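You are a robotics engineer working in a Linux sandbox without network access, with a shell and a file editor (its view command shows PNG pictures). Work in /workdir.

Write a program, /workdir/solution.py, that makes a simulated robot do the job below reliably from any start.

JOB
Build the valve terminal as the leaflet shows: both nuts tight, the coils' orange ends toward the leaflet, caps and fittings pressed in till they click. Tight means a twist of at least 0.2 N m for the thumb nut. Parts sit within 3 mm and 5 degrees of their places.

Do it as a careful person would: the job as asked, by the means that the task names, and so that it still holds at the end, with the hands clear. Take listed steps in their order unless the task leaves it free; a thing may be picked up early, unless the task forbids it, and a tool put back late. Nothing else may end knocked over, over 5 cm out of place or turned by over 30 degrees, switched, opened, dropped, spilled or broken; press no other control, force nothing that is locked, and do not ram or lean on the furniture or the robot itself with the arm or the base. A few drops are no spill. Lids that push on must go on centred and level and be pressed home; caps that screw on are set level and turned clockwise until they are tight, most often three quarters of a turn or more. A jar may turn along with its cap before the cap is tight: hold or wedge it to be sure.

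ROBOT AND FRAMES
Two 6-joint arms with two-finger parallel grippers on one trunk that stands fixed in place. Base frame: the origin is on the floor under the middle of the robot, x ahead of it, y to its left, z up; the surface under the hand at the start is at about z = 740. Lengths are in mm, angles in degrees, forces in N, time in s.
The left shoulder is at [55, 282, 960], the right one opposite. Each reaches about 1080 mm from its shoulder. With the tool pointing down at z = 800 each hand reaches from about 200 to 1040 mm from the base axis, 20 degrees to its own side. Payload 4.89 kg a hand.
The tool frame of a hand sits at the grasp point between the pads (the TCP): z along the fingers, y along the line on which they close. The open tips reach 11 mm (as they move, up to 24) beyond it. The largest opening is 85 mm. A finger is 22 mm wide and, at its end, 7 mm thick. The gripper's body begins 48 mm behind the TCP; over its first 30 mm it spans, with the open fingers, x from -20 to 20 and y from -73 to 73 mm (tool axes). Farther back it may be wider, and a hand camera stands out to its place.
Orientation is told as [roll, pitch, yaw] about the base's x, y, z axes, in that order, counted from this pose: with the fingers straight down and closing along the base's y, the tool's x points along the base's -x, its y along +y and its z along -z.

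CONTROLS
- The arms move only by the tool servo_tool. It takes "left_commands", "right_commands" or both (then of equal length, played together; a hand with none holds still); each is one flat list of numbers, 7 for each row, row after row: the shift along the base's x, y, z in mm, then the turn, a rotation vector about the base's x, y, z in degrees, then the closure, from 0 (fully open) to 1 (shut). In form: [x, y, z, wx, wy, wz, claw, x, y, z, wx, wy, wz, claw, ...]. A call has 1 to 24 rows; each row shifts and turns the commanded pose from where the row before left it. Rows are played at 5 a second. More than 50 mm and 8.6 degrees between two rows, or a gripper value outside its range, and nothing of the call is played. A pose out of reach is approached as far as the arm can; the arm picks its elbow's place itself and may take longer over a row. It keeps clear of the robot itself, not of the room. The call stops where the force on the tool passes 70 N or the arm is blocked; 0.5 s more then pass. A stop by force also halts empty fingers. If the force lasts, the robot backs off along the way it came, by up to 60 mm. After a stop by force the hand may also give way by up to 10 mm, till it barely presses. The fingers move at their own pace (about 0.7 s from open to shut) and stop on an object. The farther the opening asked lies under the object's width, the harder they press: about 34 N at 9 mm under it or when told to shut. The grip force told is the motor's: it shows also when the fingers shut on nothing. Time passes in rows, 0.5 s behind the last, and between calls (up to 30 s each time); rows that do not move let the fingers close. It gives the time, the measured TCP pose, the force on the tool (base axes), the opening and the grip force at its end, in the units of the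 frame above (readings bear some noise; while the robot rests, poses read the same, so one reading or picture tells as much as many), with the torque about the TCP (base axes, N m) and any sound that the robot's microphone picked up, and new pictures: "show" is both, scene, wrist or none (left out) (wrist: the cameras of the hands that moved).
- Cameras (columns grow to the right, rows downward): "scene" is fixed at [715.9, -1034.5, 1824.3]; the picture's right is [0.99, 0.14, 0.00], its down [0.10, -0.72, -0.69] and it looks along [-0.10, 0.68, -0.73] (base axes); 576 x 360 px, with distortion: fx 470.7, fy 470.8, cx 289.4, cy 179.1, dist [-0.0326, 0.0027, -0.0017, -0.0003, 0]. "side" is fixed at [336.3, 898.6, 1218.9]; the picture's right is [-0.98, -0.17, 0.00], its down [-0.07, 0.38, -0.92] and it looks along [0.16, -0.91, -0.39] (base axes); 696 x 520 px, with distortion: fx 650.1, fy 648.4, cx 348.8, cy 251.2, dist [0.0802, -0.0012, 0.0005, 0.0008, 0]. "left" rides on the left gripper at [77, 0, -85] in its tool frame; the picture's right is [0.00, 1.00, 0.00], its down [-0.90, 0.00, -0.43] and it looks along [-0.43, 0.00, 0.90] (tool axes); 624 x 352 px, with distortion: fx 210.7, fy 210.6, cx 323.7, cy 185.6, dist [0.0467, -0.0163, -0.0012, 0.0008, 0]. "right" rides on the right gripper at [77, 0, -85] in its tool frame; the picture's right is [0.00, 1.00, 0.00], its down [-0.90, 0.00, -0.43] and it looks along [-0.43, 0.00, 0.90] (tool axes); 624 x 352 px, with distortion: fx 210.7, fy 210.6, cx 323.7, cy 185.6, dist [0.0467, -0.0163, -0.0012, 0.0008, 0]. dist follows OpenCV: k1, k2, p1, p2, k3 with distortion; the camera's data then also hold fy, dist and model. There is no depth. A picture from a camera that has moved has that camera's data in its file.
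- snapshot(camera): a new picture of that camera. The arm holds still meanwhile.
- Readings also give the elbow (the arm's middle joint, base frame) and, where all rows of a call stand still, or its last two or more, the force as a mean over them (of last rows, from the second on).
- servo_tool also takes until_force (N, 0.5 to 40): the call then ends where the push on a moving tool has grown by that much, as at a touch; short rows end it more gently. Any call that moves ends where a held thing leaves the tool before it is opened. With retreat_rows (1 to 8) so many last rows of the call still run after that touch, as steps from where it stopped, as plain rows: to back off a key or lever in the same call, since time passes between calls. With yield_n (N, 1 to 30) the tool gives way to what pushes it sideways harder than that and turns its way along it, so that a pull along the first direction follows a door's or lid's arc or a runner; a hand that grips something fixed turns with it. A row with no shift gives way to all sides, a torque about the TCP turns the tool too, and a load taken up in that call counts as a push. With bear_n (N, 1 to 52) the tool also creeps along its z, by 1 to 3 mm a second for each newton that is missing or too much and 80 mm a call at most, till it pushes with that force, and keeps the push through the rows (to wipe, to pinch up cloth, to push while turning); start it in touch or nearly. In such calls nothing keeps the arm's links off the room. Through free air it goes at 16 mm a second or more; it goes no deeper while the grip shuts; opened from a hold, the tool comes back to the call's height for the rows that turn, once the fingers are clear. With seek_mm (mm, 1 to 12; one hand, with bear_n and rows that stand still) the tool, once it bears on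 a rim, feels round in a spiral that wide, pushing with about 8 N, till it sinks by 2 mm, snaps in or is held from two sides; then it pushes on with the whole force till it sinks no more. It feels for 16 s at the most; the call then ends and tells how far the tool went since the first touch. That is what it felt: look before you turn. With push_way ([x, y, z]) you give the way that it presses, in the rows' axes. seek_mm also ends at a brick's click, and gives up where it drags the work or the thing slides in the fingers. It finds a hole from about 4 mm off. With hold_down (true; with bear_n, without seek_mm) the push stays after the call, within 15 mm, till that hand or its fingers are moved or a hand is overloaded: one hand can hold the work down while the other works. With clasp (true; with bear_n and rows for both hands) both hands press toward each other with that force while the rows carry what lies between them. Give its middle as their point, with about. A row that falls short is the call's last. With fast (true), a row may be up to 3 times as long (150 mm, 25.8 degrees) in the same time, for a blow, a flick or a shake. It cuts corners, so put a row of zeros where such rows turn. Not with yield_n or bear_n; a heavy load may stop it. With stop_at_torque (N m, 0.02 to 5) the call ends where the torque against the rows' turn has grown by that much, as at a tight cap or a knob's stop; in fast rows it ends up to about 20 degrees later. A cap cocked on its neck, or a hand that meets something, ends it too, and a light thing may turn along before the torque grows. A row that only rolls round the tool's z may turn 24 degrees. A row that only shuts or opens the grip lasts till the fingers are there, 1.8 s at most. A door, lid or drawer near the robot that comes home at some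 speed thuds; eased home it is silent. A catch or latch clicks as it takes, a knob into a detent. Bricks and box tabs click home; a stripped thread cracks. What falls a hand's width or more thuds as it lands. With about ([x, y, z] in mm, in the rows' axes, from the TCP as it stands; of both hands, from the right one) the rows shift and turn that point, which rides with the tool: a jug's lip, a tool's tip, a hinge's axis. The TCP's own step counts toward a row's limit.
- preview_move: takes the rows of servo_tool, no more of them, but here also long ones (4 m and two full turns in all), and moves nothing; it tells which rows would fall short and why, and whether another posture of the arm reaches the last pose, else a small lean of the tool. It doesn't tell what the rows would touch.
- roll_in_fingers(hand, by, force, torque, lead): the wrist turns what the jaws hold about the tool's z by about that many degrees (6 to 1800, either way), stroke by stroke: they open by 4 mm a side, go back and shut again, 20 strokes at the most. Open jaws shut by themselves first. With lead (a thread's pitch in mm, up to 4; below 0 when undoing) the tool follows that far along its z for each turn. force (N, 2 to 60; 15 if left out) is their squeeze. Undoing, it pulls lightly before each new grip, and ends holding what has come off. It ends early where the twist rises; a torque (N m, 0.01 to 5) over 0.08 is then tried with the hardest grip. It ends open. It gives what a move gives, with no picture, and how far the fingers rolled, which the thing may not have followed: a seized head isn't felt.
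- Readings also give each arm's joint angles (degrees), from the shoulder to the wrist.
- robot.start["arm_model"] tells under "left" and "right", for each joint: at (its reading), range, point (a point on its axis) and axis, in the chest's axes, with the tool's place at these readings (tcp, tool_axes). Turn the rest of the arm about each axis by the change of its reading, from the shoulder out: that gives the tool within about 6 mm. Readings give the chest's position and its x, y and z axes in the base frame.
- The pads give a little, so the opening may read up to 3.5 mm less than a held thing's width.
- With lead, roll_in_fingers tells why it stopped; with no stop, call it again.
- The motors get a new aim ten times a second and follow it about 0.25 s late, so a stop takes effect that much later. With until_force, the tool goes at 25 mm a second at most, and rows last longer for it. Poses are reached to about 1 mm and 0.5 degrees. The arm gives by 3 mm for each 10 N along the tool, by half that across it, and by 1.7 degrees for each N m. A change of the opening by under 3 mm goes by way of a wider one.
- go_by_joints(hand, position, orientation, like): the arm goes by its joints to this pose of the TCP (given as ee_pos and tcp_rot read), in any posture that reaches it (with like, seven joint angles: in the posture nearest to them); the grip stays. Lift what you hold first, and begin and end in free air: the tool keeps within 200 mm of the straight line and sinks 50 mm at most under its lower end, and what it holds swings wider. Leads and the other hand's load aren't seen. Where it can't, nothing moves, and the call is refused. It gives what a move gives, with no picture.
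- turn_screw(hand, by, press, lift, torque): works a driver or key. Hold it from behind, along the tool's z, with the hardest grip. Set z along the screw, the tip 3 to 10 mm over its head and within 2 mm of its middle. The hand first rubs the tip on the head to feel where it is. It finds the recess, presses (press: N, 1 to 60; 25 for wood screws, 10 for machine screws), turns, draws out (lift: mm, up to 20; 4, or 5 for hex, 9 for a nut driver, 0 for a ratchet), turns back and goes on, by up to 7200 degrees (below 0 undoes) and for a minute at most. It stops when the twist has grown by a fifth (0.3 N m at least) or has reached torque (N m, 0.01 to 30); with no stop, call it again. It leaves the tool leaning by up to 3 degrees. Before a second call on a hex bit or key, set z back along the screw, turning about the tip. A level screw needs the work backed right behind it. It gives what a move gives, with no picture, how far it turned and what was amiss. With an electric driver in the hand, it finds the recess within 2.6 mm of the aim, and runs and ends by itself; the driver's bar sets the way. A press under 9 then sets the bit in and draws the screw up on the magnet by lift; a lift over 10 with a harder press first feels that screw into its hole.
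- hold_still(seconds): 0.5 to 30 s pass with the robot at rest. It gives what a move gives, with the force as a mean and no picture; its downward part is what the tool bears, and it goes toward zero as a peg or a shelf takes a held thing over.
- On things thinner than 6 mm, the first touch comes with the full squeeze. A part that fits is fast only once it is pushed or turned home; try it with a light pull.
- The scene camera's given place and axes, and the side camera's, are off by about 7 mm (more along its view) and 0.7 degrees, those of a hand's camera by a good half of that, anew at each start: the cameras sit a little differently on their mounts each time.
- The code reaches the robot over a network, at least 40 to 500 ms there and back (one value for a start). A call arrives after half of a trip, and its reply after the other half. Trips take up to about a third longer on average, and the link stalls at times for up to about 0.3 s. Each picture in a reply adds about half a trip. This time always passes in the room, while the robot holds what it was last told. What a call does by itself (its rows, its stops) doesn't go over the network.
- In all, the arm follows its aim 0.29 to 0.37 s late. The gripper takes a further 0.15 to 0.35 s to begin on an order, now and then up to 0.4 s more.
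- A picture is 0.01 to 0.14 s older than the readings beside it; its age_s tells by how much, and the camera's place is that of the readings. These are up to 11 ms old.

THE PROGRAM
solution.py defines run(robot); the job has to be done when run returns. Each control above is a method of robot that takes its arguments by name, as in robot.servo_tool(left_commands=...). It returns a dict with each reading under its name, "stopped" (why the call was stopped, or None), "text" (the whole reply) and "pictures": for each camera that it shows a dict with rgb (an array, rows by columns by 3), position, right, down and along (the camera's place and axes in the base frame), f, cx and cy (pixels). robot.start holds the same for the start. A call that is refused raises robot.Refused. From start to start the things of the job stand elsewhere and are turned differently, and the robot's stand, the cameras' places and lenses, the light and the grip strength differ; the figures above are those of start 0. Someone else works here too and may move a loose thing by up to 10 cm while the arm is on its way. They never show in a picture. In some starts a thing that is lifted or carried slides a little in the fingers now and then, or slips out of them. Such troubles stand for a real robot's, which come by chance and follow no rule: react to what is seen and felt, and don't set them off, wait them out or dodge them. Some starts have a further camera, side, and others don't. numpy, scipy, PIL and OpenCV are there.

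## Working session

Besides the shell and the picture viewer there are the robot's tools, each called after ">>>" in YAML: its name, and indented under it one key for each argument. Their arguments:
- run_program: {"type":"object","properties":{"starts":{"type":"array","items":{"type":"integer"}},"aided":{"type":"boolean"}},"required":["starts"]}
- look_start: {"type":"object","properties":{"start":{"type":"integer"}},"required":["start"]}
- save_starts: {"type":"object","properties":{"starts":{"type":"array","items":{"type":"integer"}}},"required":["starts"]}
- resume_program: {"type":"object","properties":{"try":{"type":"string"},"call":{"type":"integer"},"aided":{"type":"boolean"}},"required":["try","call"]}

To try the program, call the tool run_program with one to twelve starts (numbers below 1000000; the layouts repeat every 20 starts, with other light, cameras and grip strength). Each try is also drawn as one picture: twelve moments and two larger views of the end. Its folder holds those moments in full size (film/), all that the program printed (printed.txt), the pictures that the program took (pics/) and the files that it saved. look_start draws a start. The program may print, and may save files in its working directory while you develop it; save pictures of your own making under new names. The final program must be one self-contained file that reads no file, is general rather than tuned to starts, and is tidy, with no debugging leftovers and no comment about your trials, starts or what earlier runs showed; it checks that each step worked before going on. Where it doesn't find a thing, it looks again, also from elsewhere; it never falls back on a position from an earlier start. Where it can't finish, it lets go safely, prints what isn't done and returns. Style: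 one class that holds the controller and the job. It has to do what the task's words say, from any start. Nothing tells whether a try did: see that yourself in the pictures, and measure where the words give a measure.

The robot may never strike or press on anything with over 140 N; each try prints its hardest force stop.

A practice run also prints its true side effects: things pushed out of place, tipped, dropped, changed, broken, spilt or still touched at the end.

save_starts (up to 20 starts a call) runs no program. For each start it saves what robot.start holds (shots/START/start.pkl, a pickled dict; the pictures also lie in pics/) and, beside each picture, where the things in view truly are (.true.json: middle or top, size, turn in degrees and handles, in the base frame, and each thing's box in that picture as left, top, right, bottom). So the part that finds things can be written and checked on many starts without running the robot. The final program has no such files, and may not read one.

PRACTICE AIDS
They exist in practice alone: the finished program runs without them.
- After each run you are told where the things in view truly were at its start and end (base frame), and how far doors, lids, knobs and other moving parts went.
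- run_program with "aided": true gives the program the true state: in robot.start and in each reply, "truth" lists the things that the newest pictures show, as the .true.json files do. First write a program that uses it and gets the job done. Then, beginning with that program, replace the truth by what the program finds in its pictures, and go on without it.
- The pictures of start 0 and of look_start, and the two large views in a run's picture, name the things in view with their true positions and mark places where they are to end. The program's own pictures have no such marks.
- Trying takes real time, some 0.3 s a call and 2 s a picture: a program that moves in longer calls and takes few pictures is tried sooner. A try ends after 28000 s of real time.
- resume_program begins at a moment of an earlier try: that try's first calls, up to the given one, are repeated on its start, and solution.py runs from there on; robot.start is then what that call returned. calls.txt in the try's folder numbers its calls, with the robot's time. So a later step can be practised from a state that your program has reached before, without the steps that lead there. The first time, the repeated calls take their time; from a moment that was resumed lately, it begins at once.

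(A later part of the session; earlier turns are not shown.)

```bash
cd /workdir; cat src/e_find* src/f_plan*
```

```text
    # Finding things

    def things(self, skip=None):
        """Models and poses of all that stands in the work area."""
        placed = [(part.kind, part.pose) for part in self.parts if part is not skip and part.pose is not None]
        return [(MODELS[kind], pose) for kind, pose in [*self.fixtures.items(), *placed]]

    def screens(self, place, skip=None, within=110):
        """The things that may hide a part at this place."""
        return [(model, pose) for model, pose in self.things(skip) if np.ptp(model.corners[:, 2]) > 12 and
                norm((place - apply(pose, np.clip(apply(inv(pose), place), model.corners.min(0), model.corners.max(0))))[:2]) < within]

    def best_views(self, views, place, count=4, others=()):
        """The nearest views that show a place."""
        around = place + 9 * np.vstack([np.eye(3), -np.eye(3)[:2]])

        def worth(view):
            eye = view.pose[:3, 3]
            seen = shown(view, project(view, around))
            for other in others:
                met = cast(*other, eye, unit(around - eye)).min(1)
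                seen &= met > norm(around - eye, axis=1) - 8
            return seen.mean() ** 2 * (seen.mean() > 0.3) / norm(place - eye)
        ranked = sorted(((worth(view), index) for index, view in enumerate(views)), reverse=True)
        return [views[index] for value, index in ranked[:count] if value > 0]

    def evidence(self, views, paints, heights, ground):
        """For each paint and height, a map of how well the views agree that this paint is there."""
        xs, ys = self.deck[0, 3] + np.arange(-330, 430, 2.5), self.deck[1, 3] + np.arange(-560, 560, 2.5)
        maps = NS(xs=xs, ys=ys, heights=heights, paints={paint: [] for paint in paints})
        for height in heights:
            points = np.stack(np.broadcast_arrays(xs[:, None], ys, self.table + height), -1)
            total, sums = np.zeros(points.shape[:2]), {paint: np.zeros(points.shape[:2]) for paint in paints}
            under = ground[self.cells(points)] - self.table
            free = under < height + np.where(under < DECK - 2, 4, -5)
            for view in views:
                eye, pixels = view.pose[:3, 3], project(view, points)
                distance = norm(points - eye, axis=2)
                seen = shown(view, pixels) & (distance < 520) & free
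                if 'leaflet' in self.fixtures:
                    seen[seen] = cast(MODELS['leaflet'], self.fixtures['leaflet'], eye, unit(points[seen] - eye))[:, 0] > distance[seen]
                if seen.any():
                    colours, weight = sample(view.image, pixels)[seen][None], (250 / distance[seen]) ** 4
                    total[seen] += weight
                    for paint in paints:
                        sums[paint][seen] += weight * likeness(colours, PAINTS[paint])[0]
            for paint in paints:
                maps.paints[paint].append((sums[paint] / (total + 0.03)).astype(np.float32))
        return maps

    def key_paint(self, kind, solid):
        return 'dull brass' if kind == 'nut' else MODELS[kind].paints[solid]

    def seeds(self, maps, kind, solid, count):
        """Places (and turns, if it is long) where one solid of a thing may be."""
        _, low, high = MODELS[kind].solids[solid]
        length, width, _ = np.ptp(np.vstack([low, high]), axis=0) / 2.5
        found = []
        for yaw in np.arange(0, 180, 15 if length < 50 else 5) if length > 1.5 * width or length > 40 else [None]:
            span = np.arange(-int(length * 0.6 + 6), int(length * 0.6 + 7))
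            x, y = np.moveaxis(np.stack(np.meshgrid(span, span, indexing='ij'), -1) @ turn(0, 0, yaw or 0)[:2, :2], -1, 0)
            beyond = np.hypot(x, y) - width / 2 if kind in ROUND else np.maximum(abs(x) - length / 2, abs(y) - width / 2)
            inner, outer = beyond < -0.3, (beyond > 1) & (beyond < 4)
            kernel = (inner / inner.sum() - 0.6 * outer / outer.sum()).astype(np.float32)
            for height, layer in zip(maps.heights, maps.paints[self.key_paint(kind, solid)]):
                response = cv2.filter2D(layer, -1, kernel, borderType=cv2.BORDER_CONSTANT)
                for i, j in np.argwhere((response > 0.15) & (response >= cv2.dilate(response, np.ones((9, 9))))):
                    found.append((response[i, j], np.array([maps.xs[i], maps.ys[j], self.table + height]), yaw))
        kept = []
        for _, place, yaw in sorted(found, key=lambda seed: -seed[0]):
            if len(kept) < count and all(norm((place - other)[:2]) > 10 + length / 2 for other, _ in kept):
                kept.append((place, yaw))
        return kept

    def guesses(self, kind, solid, place, yaw):
        """For each side that a thing can rest on, poses that put one of its solids at a place, at that height or on the table."""
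        sets = []
        for rest in restings(kind):
            if yaw is None:
                yaws = [0] if kind in ROUND and abs(rest[2, 2]) > 0.5 else np.arange(0, 360, 20)
            else:
                yaws = yaw + np.arange(0, 360, 90)
            turns = [turn(0, 0, angle) @ rest for angle in yaws]
            poses = np.array([frame(place - rotation @ MODELS[kind].middles[solid], rotation) for rotation in turns])
            resting = poses.copy()
            resting[:, 2, 3] += self.table - lowest(kind, poses)
            sets.append(resting if kind in FURNITURE else np.concatenate([resting, poses[lowest(kind, poses) > self.table]]))
        return sets

    def climb(self, views, kind, pose, spread, rounds=4, count=90):
        """Improves a pose by trying random ones around it, nearer each round."""
        for index in range(rounds):
            steps = self.random.normal(size=(count, 6)) * spread * 0.7 ** index * self.random.random((count, 1))
            steps[0] = 0
            centre, poses = middle(kind, pose), np.tile(np.eye(4), (count, 1, 1))
            poses[:, :3, :3] = Rotation.from_rotvec(steps[:, 3:], degrees=True).as_matrix() @ pose[:3, :3]
            poses[:, :3, 3] = centre + steps[:, :3] - poses[:, :3, :3] @ MODELS[kind].middles[0]
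            poses[:, 2, 3] += np.maximum(self.table - lowest(kind, poses), 0)
            scores = resemblance(views, MODELS[kind], poses)
            pose = poses[scores.argmax()]
        return pose, scores.max()

    def settle(self, views, kind, pose, others, ground):
        """Fits a pose to the edges; a thing that rests level is set exactly level. Gives the pose and its merit."""
        model = MODELS[kind]
        if kind in FURNITURE:
            pose, share = fit(views, model, pose, [8, 8, 0.01, 0.001, 0.001, 4], others, (8, 5, 3, 2))
            return pose, merit(views, kind, pose, share, others)
        free, share = fit(views, model, pose, [4, 4, 3, 6, 6, 8], others)
        options = [(free, merit(views, kind, free, share, others), 1)]
        rest = max((rest[2] for rest in restings(kind)), key=lambda up: up @ free[2, :3])
        if kind in ROUND and abs(free[2, 2]) < 0.7:
            rest = unit(free[2, :3] * [1, 1, 0])
        if rest @ free[2, :3] > np.cos(np.radians(16)):
            rotation = swing(free[:3, :3] @ rest, UP) @ free[:3, :3]
            level = frame(middle(kind, free) - rotation @ model.middles[0], rotation)
            above = lowest(kind, level) - self.table
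            floors = [floor for floor in (0, TRAY_FLOOR) if abs(above - floor) < 3.5]
            for floor in floors or [above]:
                trial, share = fit(views, model, raised(level, floor - above), [3, 3, 0.02 if floors else 3, 0.02, 0.02, 5], others, (3, 2, 1.5))
                even = floors and abs(ground[self.cells(apply(trial, skin(kind)))] - self.table - floor).max() < 1
                options.append((trial, merit(views, kind, trial, share, others), 1.3 if even else 1.08))
        return max(options, key=lambda option: option[1] * option[2])[:2]

    def search(self, views, kind, starts, ground=None):
        """Refines guessed poses. Gives those at which the views show a thing of this kind, the likeliest first, with their merits."""
        model, found = MODELS[kind], []
        size = np.ptp(model.corners, axis=0).max()
        spread = np.r_[np.array([5, 5, 4]) * (1 + size / 250), [min(14, 900 / size)] * 3]
        for sets in starts:
            place = apply(sets[0], model.corners.mean(0)[None])[:, 0].mean(0)
            others = self.screens(place)
            near = [view for view in views if view.pose[0, 3] > self.deck[0, 3]] if kind == 'leaflet' else self.best_views(views, place, 5, others)
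            if not near:
                continue
            rough = []
            for poses in sets:
                scores = resemblance(near, model, poses)
                if scores.max() > 0.1:
                    rough.append(self.climb(near, kind, poses[scores.argmax()], spread * [1, 1, kind not in FURNITURE, 0, 0, 1]))
            best = max([score for _, score in rough], default=0)
            rough = [pose for pose, score in rough if score > max(0.2, 0.75 * best)]
            if kind not in FURNITURE:
                rough += [self.climb(near, kind, pose, spread * 0.8)[0] for pose in rough if self.plausible(kind, pose, ground, 12)]
            for pose in rough:
                if self.plausible(kind, pose, ground, 12):
                    pose, value = self.settle(near, kind, pose, others, ground)
                    if self.plausible(kind, pose, ground, 5):
                        found.append((read_dial(near, pose) if kind == 'gauge' else pose, value * (1 if tilt(pose) < 1 else 0.9)))
        return sorted(found, key=lambda item: -item[1])

    def plausible(self, kind, pose, ground, doubt):
        """Whether a part at this pose would rest on something and not be sunk into it."""
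        if ground is None:
            return True
        points = apply(pose, skin(kind))
        if kind in FITTINGS and tilt(pose) < 15:
            points = np.vstack([points[points[:, 2] > pose[2, 3] + STEM], pose[:3, 3] + [0, 0, STEM]])
            if abs(pose[2, 3] - self.table - TRAY_FLOOR / 2) < doubt:
                return np.percentile(points[:, 2] - ground[self.cells(points)], 25) > -doubt
        gaps = points[:, 2] - ground[self.cells(points)]
        return np.percentile(gaps, 25) > -doubt and gaps.min() < doubt + 2

    def starts(self, maps, kind, count):
        """Guessed poses: some for each seed in the maps, and for fittings one for each hole of the rack."""
        starts = [self.guesses(kind, solid, place, yaw) for solid in KEY_SOLIDS.get(kind, (0,)) for place, yaw in self.seeds(maps, kind, solid, count)]
        if kind in FITTINGS and 'rack' in self.fixtures:
            starts += [[(self.fixtures['rack'] @ frame((*at, RACK_TOP - STEM)))[None]] for at in RACK_HOLES]
        return starts

    def find_parts(self, views, spare):
        """Gives each loose part a pose from these views, or none. So many spare seeds are tried for each kind."""
        loose = [part for part in self.parts if not part.seated]
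        last = [(part.kind, part.pose) for part in loose if part.pose is not None]
        for part in loose:
            part.pose, part.merit = None, 0
        kinds, ground, found = sorted({part.kind for part in loose}), self.relief(self.things()), []
        paints = {self.key_paint(kind, solid) for kind in kinds for solid in KEY_SOLIDS.get(kind, (0,))}
        maps = self.evidence(views, paints, (7, 16, 27, 38, 48) + ((60, 72, 84) if len(loose) < len(self.parts) else ()), ground)
        for kind in kinds:
            starts = self.starts(maps, kind, sum(part.kind == kind for part in self.parts) + spare * (2 if kind == 'gauge' else 1))
            starts += [[pose[None]] for other, pose in last if other == kind]
            found += [(value, kind, pose) for pose, value in self.search(views, kind, starts, ground)]
        for value, kind, pose in sorted(found, key=lambda item: -item[0] * 0.75 ** self.disputes(*item[1:])):
            free = [part for part in loose if part.kind == kind and part.pose is None]
            if free and value > LEAST_MERIT and not any(overlap(kind, pose, part.kind, part.pose) for part in self.parts if part.pose is not None):
                free[0].pose, free[0].merit = pose, value

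    def disputes(self, kind, pose):
        """How often a close look or the fingers have not found a part of this kind at this pose."""
        return sum(other == kind and norm(middle(kind, pose) - middle(kind, where)) < 4 and pose[:3, 2] @ where[:3, 2] > 0.9
                   for other, where in self.disputed)

    def find_furniture(self, views):
        """Finds the leaflet, which stands behind the manifold, then the trays and the rack."""
        behind = [[np.array([self.deck @ frame((x, y + shift, -DECK), turn(0, 0, yaw))
                             for x in range(200, 310, 12) for shift in (-20, 0, 20) for yaw in (-6, 0, 6)])] for y in (-60, 0, 60)]
        last, maps = {kind: self.fixtures.pop(kind) for kind in FURNITURE if kind in self.fixtures}, None
        for kind in FURNITURE:
            if kind != 'leaflet' and maps is None:
                maps = self.evidence(views, [MODELS[name].paints[0] for name in FURNITURE[1:]], (10,), self.relief(self.things()))
            starts = behind if kind == 'leaflet' else self.starts(maps, kind, 4)
            found = self.search(views, kind, starts + ([[last[kind][None]]] if kind in last else []))
            if found or kind in last:
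                self.fixtures[kind] = found[0][0] if found else last[kind]

    # Planning

    def cells(self, points):
        """The cells of the height maps under points."""
        index = np.clip((points[..., :2] - MAP_CORNER) / CELL + 0.5, 0, np.array(MAP_SIZE) - 1).astype(int)
        return index[..., 0], index[..., 1]

    def relief(self, things):
        """A map of the height of the table and of these things on it."""
        top = np.full(MAP_SIZE, self.table, np.float32)
        for model, pose in things:
            normals = model.normals @ pose[:3, :3].T
            offsets = model.offsets + normals @ pose[:3, 3] + 0.4 * (abs(normals[:, 2]) < 0.5)
            rise = np.where(abs(normals[:, 2]) < 1e-6, 1e-6, normals[:, 2])
            for (_, low, high), first, flat in zip(model.solids, model.first, model.flat):
                if not flat:
                    faces = slice(first, first + len(low) + 2)
                    rows, columns = (slice(index.min(), index.max() + 1) for index in self.cells(apply(pose, np.vstack([low, high]))))
                    heights = (offsets[faces] - (np.moveaxis(np.mgrid[rows, columns], 0, -1) * CELL + MAP_CORNER) @ normals[faces, :2].T) / rise[faces]
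                    roof, floor = heights[..., rise[faces] > 0].min(-1), heights[..., rise[faces] < 0].max(-1)
                    top[rows, columns] = np.maximum(top[rows, columns], np.where(roof >= floor, roof, 0))
        return top

    def obstacles(self, things):
        """Height maps grown by each of the margins, and one grown by the radius of the wrist."""
        top = self.relief(things)
        disc = lambda radius: cv2.getStructuringElement(cv2.MORPH_ELLIPSE, (2 * int(radius / CELL) + 1,) * 2)
        grown = [cv2.dilate(top + np.float32(1 + margin / 2 * (top > self.table + TRAY_FLOOR + 2)), disc(margin)) for margin in MARGINS]
        return NS(top=top, grown=np.stack(grown, -1), wide=cv2.dilate(top, np.ones((int(100 / CELL),) * 2)))

    def posture(self, hand, poses):
        """The arm at tool poses: its stretch from shoulder to wrist, its last and first joint angles and the middles of its wrist's housings."""
        axis, shoulder = poses[..., :3, 2], self.shoulder[hand]
        wrist = poses[..., :3, 3] - WRIST * axis - shoulder
        pan = np.arctan2(wrist[..., 1], wrist[..., 0]) + SIDE[hand] * np.arcsin(np.minimum(WRIST_OFFSET / norm(wrist[..., :2], axis=-1), 1))
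        across = np.stack([-np.sin(pan), np.cos(pan), 0 * pan], -1)
        out = unit(np.cross(axis, across))
        arm = wrist - WRIST_LINK * out + SIDE[hand] * WRIST_OFFSET * across
        roll = np.arctan2(-(poses[..., :3, 1] * out).sum(-1), -(poses[..., :3, 0] * out).sum(-1))
        housings = shoulder + np.stack([wrist, wrist - WRIST_LINK * out, arm], -2)
        return NS(stretch=norm(arm, axis=-1), roll=np.degrees(roll), pan=np.degrees(pan), housings=housings)

    def room(self, obstacles, poses, width):
        """How many of the margins the hand keeps at each pose."""
        points = apply(poses, hand_points(round(width)))
        return (points[..., 2:] > obstacles.grown[self.cells(points)]).all(1).sum(1)

    def costs(self, hand, obstacles, poses, width, rise):
        """How awkward each tool pose is, when it is come to from that much higher; endless where it cannot be taken."""
        lean = np.degrees(np.arccos(np.clip(-poses[:, 2, 2], -1, 1)))
        arm, above = self.posture(hand, poses), self.posture(hand, raised(poses, rise))
        stretch = np.maximum(arm.stretch, above.stretch)
        cost = (lean / 22) ** 2 + (arm.roll / 130) ** 4 + abs(arm.roll) / 400 + (stretch / LONGEST) ** 2 + 2 * (stretch / LONGEST) ** 30
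        usable = (lean < 58) & (stretch < LONGEST) & (arm.stretch > 230) & (abs(arm.roll) < 166)
        usable &= (arm.housings[..., 2] - 62 > obstacles.wide[self.cells(arm.housings)]).all(1)
        cost[~usable] = np.inf
        if usable.any():
            cost[usable] += np.array(MARGIN_COSTS)[self.room(obstacles, poses[usable], width + 2 * LEAST_GAP)]
        return cost

    def plan(self, part, goals, pose=None, obstacles=None):
        """The cheapest way to take a part and bring it to one of the goal poses, or None."""
        obstacles = obstacles or self.obstacles(self.things(part))
        sources = likewise(part.kind, part.pose if pose is None else pose)
        askew = 5 * (1 - np.eye(len(sources), len(goals))) * (part.kind == 'gauge' and tilt(part.pose) < 5)
        best = None
        for grasp in grasps(part.kind):
            if best and grasp.cost + 1 >= best.cost:
                break
            picks, places = sources @ grasp.tool, goals @ grasp.tool
            if max(picks[:, 2, 2].min(), places[:, 2, 2].min()) > -0.53:
                continue
            for hand in HANDS:
                there = self.costs(hand, obstacles, places, grasp.width, KINDS[part.kind].lead + 10)
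                if np.isfinite(there.min()):
                    here = self.costs(hand, obstacles, picks, grasp.width, LOOK_RISE) + self.misgivings(picks)
                    costs = grasp.cost + here[:, None] + there + askew + 0.2 * (hand != self.busy)
                    source, goal = np.unravel_index(costs.argmin(), costs.shape)
                    if costs.min() < (best.cost if best else np.inf):
                        best = NS(cost=costs.min(), hand=hand, grasp=grasp, pick=picks[source], source=sources[source], goal=goals[goal], goals=goals)
        if best:
            kept = self.room(obstacles, best.pick[None], best.grasp.width + 2 * LEAST_GAP)[0]
            best.opening = best.grasp.width + 2 * (LEAST_GAP + min(MARGINS[kept - 1] / 2, 5))
        return best

    def misgivings(self, picks):
        """An extra cost for picks like those that have failed."""
        return sum(4 * np.exp(-(norm(picks[:, :3, 3] - tried[:3, 3], axis=1) / 15) ** 2) * (picks[:, :3, 1] @ tried[:3, 1]) ** 8 for tried in self.failed_picks)

    def spare_goals(self, part, rest):
        """Poses on a free stretch of table in front of the manifold in which a part can be laid down."""
        taken = (self.relief(self.things(part)) > self.table + 1).astype(np.uint8)
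        free = cv2.distanceTransform(1 - taken, cv2.DIST_L2, 5) * CELL
        spots = apply(self.deck, np.mgrid[-230:-90:10, -260:261:10, -DECK:1 - DECK].reshape(3, -1).T)
        needed = np.ptp(MODELS[part.kind].corners, axis=0).max() / 2 + 55
        stretch = np.max([self.posture(hand, np.array([frame(spot, DOWN) for spot in spots])).stretch for hand in HANDS], 0)
        spot = spots[np.argmax(np.minimum(free[self.cells(spots)], needed) - np.maximum(stretch - 600, 0) / 20)]
        poses = np.array([frame(spot - turn(0, 0, yaw) @ rest @ MODELS[part.kind].middles[0], turn(0, 0, yaw) @ rest) for yaw in range(0, 360, 30)])
        poses[:, 2, 3] += self.table - lowest(part.kind, poses)
        return np.concatenate([likewise(part.kind, pose)[::12] for pose in poses]) if part.kind in ROUND else poses

    def route(self, hand, goal):
        """Corners of a way to a tool pose: a low arch that clears everything, with what the hand holds."""
        start, end = self.attitude(hand, self.tool(hand)), self.attitude(hand, goal)
        obstacles = self.obstacles(self.things())
        points = hand_points(round(max(self.width(hand), FULL_WIDTH * (1 - self.claw[hand]) if not self.load else 0)))
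        if self.load and self.load.hand == hand:
            points = np.vstack([points, apply(self.load.grip, skin(self.load.part.kind))])
        corners, front = [start, end], self.deck[0, 3] + 150
        if norm(end[:2] - start[:2]) > 160 or abs(end[5] - start[5]) > 60:
            corners[1:1] = [np.r_[front, corner[1:]] for corner in (start, end) if corner[0] > front + 30]
        legs = [np.linspace(first, second, int(norm(second[:2] - first[:2]) / 12 + norm(second[3:] - first[3:]) / 6) + 2)[1:]
                for first, second in zip(corners, corners[1:])]
        steps = np.vstack([start, *legs])
        swept = apply(np.array([self.pose_of(step) for step in steps]), points)
        needed = (obstacles.grown[self.cells(swept)] - swept[..., 2:] + steps[:, 2, None, None]).max(1) + 10
        needed = np.where(needed < np.maximum(needed[:, :1], max(start[2], end[2])) + 60, needed, 0).max(1)
        heights = np.maximum(steps[:, 2], maximum_filter1d(needed, 7))
        bends = [0]
        while bends[-1] < len(steps) - 1:
            ahead = heights[bends[-1]:]
            bends.append(len(steps) - 1 - np.argmax(((ahead[1:] - ahead[0]) / np.arange(1, len(ahead))).round(3)[::-1]))
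        steps[:, 2] = np.interp(np.arange(len(steps)), bends, heights[bends])
        return [*steps[sorted({*bends, *np.cumsum([len(leg) for leg in legs])})], end]
```

```bash
cd /workdir; cat src/g_job*; sed -n 1,210p src/h_hand*
```

```text
    # Surveying

    def spot_manifold(self, views):
        """Matches the pattern of the four gaskets. Gives how well it agrees and the manifold's rough pose."""
        xs, ys = np.arange(250, 1050, 2.0), np.arange(-700, 700, 2.0)
        plane = np.stack(np.broadcast_arrays(xs[:, None], ys, self.table + DECK), -1)
        best = (0, None)
        for view in views:
            grey = sample(view.image.mean(2), project(view, plane))
            for yaw in range(-24, 25, 4):
                x, y = np.moveaxis(np.moveaxis(np.mgrid[-46:47:2, -112:113:2], 0, -1) @ turn(0, 0, yaw)[:2, :2], -1, 0)
                pattern = cv2.GaussianBlur(1 - np.float32((abs(x) < 40) & (abs(y) < 90) & (abs(y % 50 - 25) < 13)), (0, 0), 1)
                _, score, _, (column, row) = cv2.minMaxLoc(cv2.matchTemplate(grey, pattern, cv2.TM_CCOEFF_NORMED))
                if score > best[0]:
                    best = score, frame(plane[row + 23, column + 56], turn(0, 0, yaw))
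        return best

    def set_deck(self, pose):
        self.deck, self.table = pose, pose[2, 3] - DECK
        self.fixtures.update({'manifold': pose, 'posts': pose, 'surroundings': pose, 'cup tray': pose @ frame(CUP_TRAY)})

    def find_manifold(self):
        score, pose = self.spot_manifold([self.look(hand) for hand in HANDS])
        for hand, x, y in (('left', 560, 120), ('right', 560, -200), ('left', 720, 200), ('right', 720, -320)):
            if score > 0.8:
                break
            self.park(HANDS[hand == 'left'])
            self.set_opening(hand, 0)
            self.move(hand, frame((x, y, self.table + 300), DOWN), still=2, show=True)
            self.parked.discard(hand)
            score, pose = max((score, pose), self.spot_manifold([self.look(hand)]), key=lambda match: match[0])
        if score < 0.65:
            raise self.Trouble('the manifold is not to be seen')
        self.set_deck(pose)

    def calibrate(self, views):
        """Finds the manifold's pose and both cameras' mounts together, then their colour balance. Gives the share of edges met."""
        slack, drift = [30, 30, 6, 0.01, 0.01, 10] + [10, 10, 10, 2, 2, 2] * 2, np.zeros(18)
        for reach in (12, 9, 7, 5, 3, 2, 2, 1.5):
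            rows = []
            for view in views:
                view.pose = view.wrist @ self.mount[view.hand]
                points, pull, miss, weight = edge_misses(view, MODELS['manifold'], self.deck, reach, [(MODELS['posts'], self.deck)])
                mounts = [-levers(view.pose, points, pull) * (hand == view.hand) for hand in HANDS]
                rows.append((np.hstack([levers(self.deck, points, pull), *mounts]), miss, weight))
            step, _ = robust_step(*map(np.concatenate, zip(*rows)), reach / 5, slack, drift)
            drift += step
            self.set_deck(self.deck @ twist(step[:6]))
            self.mount = {hand: self.mount[hand] @ twist(part) for hand, part in zip(HANDS, step[6:].reshape(2, 6))}
        for hand in HANDS:
            pixels = np.vstack([view.rgb[view.open > 0][::7] for view in views if view.hand == hand]).astype(float)
            bluish = np.log((pixels[:, 2] + 4) / (pixels[:, 0] + 4))
            self.balance[hand] = np.float32(TABLE_COLOUR / np.median(pixels[(bluish > 0.04) & (bluish < 0.7) & (pixels[:, 1] > 50)], 0))
        for view in views:
            self.develop(view)
        return min(fit([view for view in views if view.hand == hand][:4], MODELS['manifold'], self.deck, [0.01] * 6,
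                       [(MODELS['posts'], self.deck)], (1.5,))[1] for hand in HANDS)

    def sweep(self, jitter):
        """Views of the manifold from all round and of the whole bench, by both hands."""
        views = []
        for hand in sorted(HANDS, key=lambda hand: hand != self.busy):
            side, shift = SIDE[hand], self.random.uniform(-jitter, jitter, 3) * [1, 1, 0]
            for yaw, lean in ((0, 22), (80, 15), (125, 0), (-90, -20)):
                views.append(self.look_at(hand, self.deck[:3, 3] + shift, yaw * side, (0, lean), 220))
            for x, y, lean in ((60, 120, 0), (190, 290, -12), (190, 410, -12), (10, 390, 0), (-175, 370, 0), (-175, 125, 0)):
                rotation = turn(0, lean, 0) @ DOWN
                views.append(self.look_from(hand, frame(self.deck[:3, 3] + shift + [x, y * side, 235] - rotation @ LENS, rotation)))
        return views

    def circle(self, place):
        """Views of one place from three sides."""
        hand = min(HANDS, key=lambda hand: norm(place - self.shoulder[hand]))
        yaws = (0, 60, -60) if place[0] > self.deck[0, 3] + 150 else (0, 100, -100)
        return [self.look_at(hand, np.r_[place[:2], self.table + 15], yaw, (0, 0), 230) for yaw in yaws]

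    def survey(self):
        """Finds the furniture and all loose parts anew; where one is missing or in doubt, looks again from elsewhere."""
        views = [] if self.focus is None else self.circle(self.focus)
        loose = [part for part in self.parts if not part.seated]
        for jitter, spare in ((0, 5), (50, 10), (70, 15)):
            views += self.sweep(jitter)
            self.calibrated = self.calibrated or self.calibrate(views) > 0.5
            if self.calibrated:
                self.find_furniture(views)
                self.find_parts(views, spare)
                doubtful = [part for part in loose if part.pose is not None and (part.merit < SURE_MERIT or tilt(part.pose) > 1)]
                for part in doubtful:
                    views += self.circle(middle(part.kind, part.pose))
                if doubtful:
                    self.find_parts(views, spare)
                if all(part.merit > FAIR_MERIT for part in loose):
                    break
        if not self.calibrated:
            raise self.Trouble('the cameras cannot be calibrated on the manifold')
        self.focus = None

    def dispute(self, part, why):
        """Notes that a part is not as it was believed to be."""
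        self.disputed.append((part.kind, part.pose))
        self.focus, part.seated = middle(part.kind, part.pose), False
        raise self.Trouble(f'the {part.kind} {why}')

    def confirm(self, view, part):
        """Checks in a close view, if that shows the place, that a part lies where it is believed to, and refines its pose."""
        others = self.screens(part.pose[:3, 3], part)
        if self.best_views([view], middle(part.kind, part.pose), others=others):
            resting = abs(part.pose[2, :3]).max() > 0.9999 or abs(part.pose[2, 2]) < 0.01
            slack = [3, 3, 0.05, 0.05, 0.05, 4] if resting else [1.5, 1.5, 0.3, 1, 1, 2]
            pose, share = fit([view], MODELS[part.kind], part.pose, slack, others, (6, 4, 3, 2, 1.5))
            value = merit([view], part.kind, pose, share, others)
            self.note('confirm', part.kind, round(value, 2), round(share, 2), (pose - part.pose)[:3, 3].round(1))
            if value < 0.3 / (1 + 2 * self.disputes(part.kind, part.pose)):
                self.dispute(part, 'is not where it was')
            part.pose = pose

    def note(self, *items):
        pass

    # Handling

    def aim(self, part, plan):
        """Goes over a part and looks at it and its neighbours once more. Gives the plan, made to fit what is seen."""
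        for _ in range(3):
            self.set_opening(plan.hand, plan.opening)
            self.travel(plan.hand, raised(plan.pick, LOOK_RISE), still=2, show=True)
            view, place = self.look(plan.hand), middle(part.kind, part.pose)
            for other in self.parts:
                if other.pose is not None and not other.seated and norm(middle(other.kind, other.pose) - place) < 70:
                    self.confirm(view, other)
            sources = likewise(part.kind, part.pose)
            plan.source = sources[np.argmax((sources[:, :3, :3] * plan.source[:3, :3]).sum((1, 2)))]
            plan.pick = plan.source @ plan.grasp.tool
            if self.room(self.obstacles(self.things(part)), plan.pick[None], plan.opening)[0] > 0:
                return plan
            plan = self.plan(part, plan.goals)
            if not plan:
                break
        raise self.Trouble(f'there is no room to grip the {part.kind}')

    def take(self, part, plan):
        """Picks a part up. Gives the plan that was followed."""
        plan = self.aim(part, plan)
        hand, pick, self.focus = plan.hand, plan.pick, middle(part.kind, part.pose)
        top = apply(plan.source, np.vstack(MODELS[part.kind].solids[0][1:]))[:, 2].max()
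        entry = raised(pick, np.clip(top + 6 - apply(pick, hand_points(round(plan.opening)))[:, 2].min(), 15, 45))
        for pose in (entry, pick):
            if not self.lower(hand, pose):
                self.trim(hand, pose, 0.8)
            elif self.tool(hand)[2, 3] > pick[2, 3] + 2:
                self.failed_picks.append(pick)
                self.dispute(part, 'could not be reached: the fingers met something')
        grip = inv(plan.grasp.tool)
        grip[[0, 2], 3] += (apply(inv(self.tool(hand)), middle(part.kind, plan.source)) - middle(part.kind, grip))[[0, 2]]
        self.open_to(hand, 0)
        self.note('gripped', part.kind, self.width(hand), round(plan.grasp.width, 1))
        if -4.5 < self.width(hand) - plan.grasp.width < 2.5:
            self.load, pose, part.pose = NS(hand=hand, part=part, grip=grip, width=self.width(hand)), part.pose, None
            stuck_on = self.rim_under(part.kind, pose)
            if self.pull_off(stuck_on) if stuck_on else not self.lift(hand, 20, step=5, still=0, until_force=20):
                return plan
            self.load, part.pose = None, pose
        self.failed_picks.append(pick)
        self.open_to(hand, plan.opening)
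        self.dispute(part, 'could not be taken')

    def rim_under(self, kind, pose):
        """The tray whose rim runs through the foot of a part, which may then be wedged on it; or None."""
        for name in TRAYS:
            if name in self.fixtures and lowest(kind, pose) < self.table + TRAY_RIM - 2:
                outside = (abs(apply(inv(self.fixtures[name]), middle(kind, pose))) - MODELS[name].corners.max(0))[:2].max()
                if abs(outside + 1.5) < 6:
                    return name

    def tray_hold(self, name, hand, other):
        """The pose at which a hand's shut tips best hold a tray down against the other hand's pull, or None."""
        pose, half, pulling = self.fixtures[name], MODELS[name].corners.max(0)[:2], self.tool(other)
        pulled = apply(inv(pose), pulling[:3, 3])[:2]
        poses, leverage = [], []
        for spot in product(*[np.linspace(20 - limit, limit - 20, int(limit / 7)) for limit in half]):
            place = apply(pose, (*spot, TRAY_FLOOR))
            away = (place - pulling[:3, 3]) * [1, 1, 0]
            for lean, yaw in product((20, 35), range(0, 360, 45)) if 50 < norm(away) < 170 else ():
                rotation = turn(*lean * unit(np.cross(UP, away))) @ turn(0, 0, yaw) @ DOWN
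                poses.append(frame(place - rotation[:, 2] * tip_reach(0) + [0, 0, 12], rotation))
                leverage.append(np.r_[(half - pulled) / (half - spot), (half + pulled) / (half + spot)].max())
        costs = 6 * np.array(leverage) + self.costs(hand, self.obstacles(self.things()), np.array(poses), -2 * LEAST_GAP, 60)
        taken = KDTree(np.vstack([apply(raised(pulling, rise), hand_points(round(self.width(other)))) for rise in (0, 25)]))
        for index in np.argsort(costs)[:np.isfinite(costs).sum()]:
            wrists = self.posture(hand, poses[index]).housings[:, None] - self.posture(other, pulling).housings
            if norm(wrists, axis=2).min() > 190 and taken.query(apply(poses[index], hand_points(0)), distance_upper_bound=45)[0].min() > 40:
                return poses[index]

    def pull_off(self, name):
        """Works the gripped part off a tray's rim while the other hand holds the tray down. Gives whether it came up."""
        hand = self.load.hand
        helper = HANDS[hand == 'left']
        pose = self.tray_hold(name, helper, hand)
        self.note('hold', name, helper, pose is not None and self.attitude(helper, pose).round())
        if pose is not None:
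            self.set_opening(helper, 0)
            self.parked.discard(helper)
            if not self.follow(helper, self.route(helper, raised(pose, 40))) and self.lower(helper, raised(pose, -18), force=4):
                self.press(helper, 35, hold_down=True)
        rows = [[0, 0, 0.5, 0, 0, 6 * sign] for sign in (1, 1, -1, -1, -1, -1, 1, 1) * 3]
        for i in range(0, 24, 2):
            self.servo(hand, rows[i:i + 2]); self.note('pull', self.reply[hand + '_force'], self.reply[hand + '_torque'], self.reply[helper + '_force'], self.reply[helper + '_ee_pos'])
        stopped = self.lift(hand, 15, step=5, still=0, until_force=20)
        if pose is not None:
            self.lift(helper, 60)
            self.park(helper)
        return not stopped

    def check_grip(self, disturbed):
        """Sees where the held part sits in the fingers; it may have sunk or swung between the pads, above all if it was disturbed."""
        load = self.load
        view, kind = self.look(load.hand), load.part.kind
        model, pose = MODELS[kind], view.tool @ load.grip
        axes = frame(middle(kind, pose), view.tool[:3, :3])
        sinking = np.outer(np.arange(2, 14, 1.5), np.r_[-view.tool[2, :3] * [1, 0, 1], 0, 0, 0])
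        swinging = self.random.normal(size=(400, 6)) * [4, 0, 4, 0, 9, 0] * self.random.random((400, 1))
        options = []
        for steps, slack, weight in (([], [0.7, 0.2, 0.15, 0.05, 0.3, 0.1], 1), (sinking, [0.15, 0.2, 2, 0.05, 0.5, 0.1], 0.87),
                                     (swinging, [3, 0.2, 3, 0.05, 6, 0.1], 0.88 if disturbed else 0.74)):
            trials = np.array([axes @ twist(step) @ inv(axes) @ pose for step in [np.zeros(6), *steps]])
            for index in {0, *np.argsort(-resemblance([view], model, trials))[:4]}:
                fitted, share = fit([view], model, trials[index], slack, axes=axes)
                options.append((weight * merit([view], kind, fitted, share), fitted))
        value, fitted = max(options, key=lambda option: option[0])
        self.note('in hand', kind, round(options[0][0], 2), round(value, 2), (inv(axes) @ fitted @ inv(pose) @ axes)[:3, 3].round(1), rotvec((inv(axes) @ fitted @ inv(pose) @ axes)[:3, :3])[1].round(1))
        load.grip = inv(view.tool) @ (read_dial([view], fitted) if kind == 'gauge' else fitted)

    def hover(self, goal, goals, height, disturbed=False):
        """Brings the held part over its goal, by what a look at it shows. Gives the goal, which may be another of the same worth."""
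        load = self.load
        first = raised(goal, height + 5) @ inv(load.grip)
        self.travel(load.hand, first, step=30, still=2, show=True)
        self.check_grip(disturbed)
        costs = self.costs(load.hand, self.obstacles(self.things()), np.concatenate([goal[None], goals]) @ inv(load.grip), load.width, height)
        if not np.isfinite(costs[0]) and np.isfinite(costs.min()):
            goal = goals[costs.argmin() - 1]
        second = raised(goal, height + 5) @ inv(load.grip)
        if norm(rotvec(first[:3, :3].T @ second[:3, :3])) > 6:
            self.travel(load.hand, second, step=30)
        self.trim(load.hand, raised(second, -5))
        return goal

    def let_go(self):
        """Opens the fingers and rises. The part is then believed to be where it was held. Gives a view of it."""
        load, self.load = self.load, None
        load.part.pose = self.tool(load.hand) @ load.grip
        self.open_to(load.hand, load.width + 2 * LEAST_GAP + 2)
        self.lift(load.hand, 20, step=7, still=0)
        self.lift(load.hand, 40, step=20, still=2, show=True)
        return self.look(load.hand)

    def offset(self, goal):
        """How far the held part still is beside its goal, and how far above it."""
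        shift = (self.tool(self.load.hand) @ self.load.grip - goal)[:3, 3]
        return norm(shift[:2]), shift[2]

    def press(self, hand, force, **options):
        """Pushes straight down with a force, then eases off."""
        self.servo(hand, [[0] * 6] * 4, bear_n=force, push_way=[0, 0, -1], **options)

    def thread(self, goal, attempt):
        """Lowers the held part onto its goal; where it is caught on the way, feels for the hole. Gives whether it got there."""
        load, self.heard = self.load, ''
        hand, kind, spec = load.hand, load.part.kind, KINDS[load.part.kind]
        home = lambda: self.offset(goal)[0] < 4.5 and (self.offset(goal)[1] < 1.8 or spec.clicks and 'snap' in self.heard)
        sideways = unit(np.cross(self.tool(hand)[:3, 1], UP))
        for shift in (0, 1.5, -1.5, 3, -3, 0) if kind in FITTINGS else [(0, 0, 1.5, -1.5)[attempt]]:
            pose = frame(shift * sideways) @ goal @ inv(load.grip)
            if norm((self.tool(hand) - pose)[:2, 3]) > 0.6:
                self.lift(hand, spec.lead - self.offset(goal)[1], step=6, still=0)
                self.trim(hand, raised(pose, spec.lead))
            self.lower(hand, raised(pose, -3), force=4, step=2.5)
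            self.note('lowered', kind, round(self.offset(goal)[1], 1), self.heard)
            if self.offset(goal)[1] < STEM - 4:
                break
        for _ in range(4):
            beside, above = self.offset(goal)
            if home() or beside > 4.5:
                break
            self.press(hand, 16 if spec.clicks else 10, seek_mm=2.5 + attempt / 2)
            self.note('sought', kind, np.round(self.offset(goal), 1), self.heard)
            if self.offset(goal)[1] > above - 2:
                break
        return home()

    def insert(self, plan):
        """Puts the held part on its seat, aiming anew as often as it misses, and presses it in if it is to click."""
        hand, part, spec, goal = self.load.hand, self.load.part, KINDS[self.load.part.kind], plan.goal
        resting = NUT_TRAVEL if part.kind == 'nut' else 0
        for attempt in range(4):
            goal = self.hover(goal, plan.goals, spec.lead, attempt > 0)
            self.focus = goal[:3, 3]
            if self.thread(raised(goal, resting), attempt):
                break
            self.lift(hand, spec.lead + 5 - self.offset(goal)[1], step=6)
        else:
            raise self.Trouble(f'the {part.kind} does not go onto its seat')
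        if spec.clicks and 'snap' not in self.heard:
            self.press(hand, 25)
            self.note('pressed', part.kind, round(self.offset(goal)[1], 1), self.heard)
        view = self.let_go()
        part.pose = raised(goal, resting)
        if not self.seen_home([view], part) or spec.clicks and 'snap' not in self.heard:
            self.push_home(part)

    def inspect(self, views, part):
        """Looks for a part at its seat. Gives the merit, and how far above the seat and how far turned it is seen."""
        others = self.screens(part.pose[:3, 3], part)
        pose, share = fit(views, MODELS[part.kind], part.pose, [0.3, 0.3, 4, 0.1, 0.1, 6], others)
        found = merit(views, part.kind, pose, share, others), pose[2, 3] - part.pose[2, 3], wrap(heading(pose) - heading(part.pose))
        self.note('inspect', part.kind, np.round(found, 2))
        return found

    def seen_home(self, views, part):
        value, rise, _ = self.inspect(views, part)
        return value > 0.3 and abs(rise) < 2

    def come_over(self, part, poses, opening):
        """Brings the better hand, open so far, over the best of these tool poses at a part. Gives the hand and the pose, or None."""
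        obstacles = self.obstacles(self.things(part))
        costs = np.array([self.costs(hand, obstacles, poses, opening - 2 * LEAST_GAP, 30) - 0.5 * (hand == self.busy) for hand in HANDS])
        if np.isfinite(costs.min()):
            index, which = np.unravel_index(costs.argmin(), costs.shape)
```

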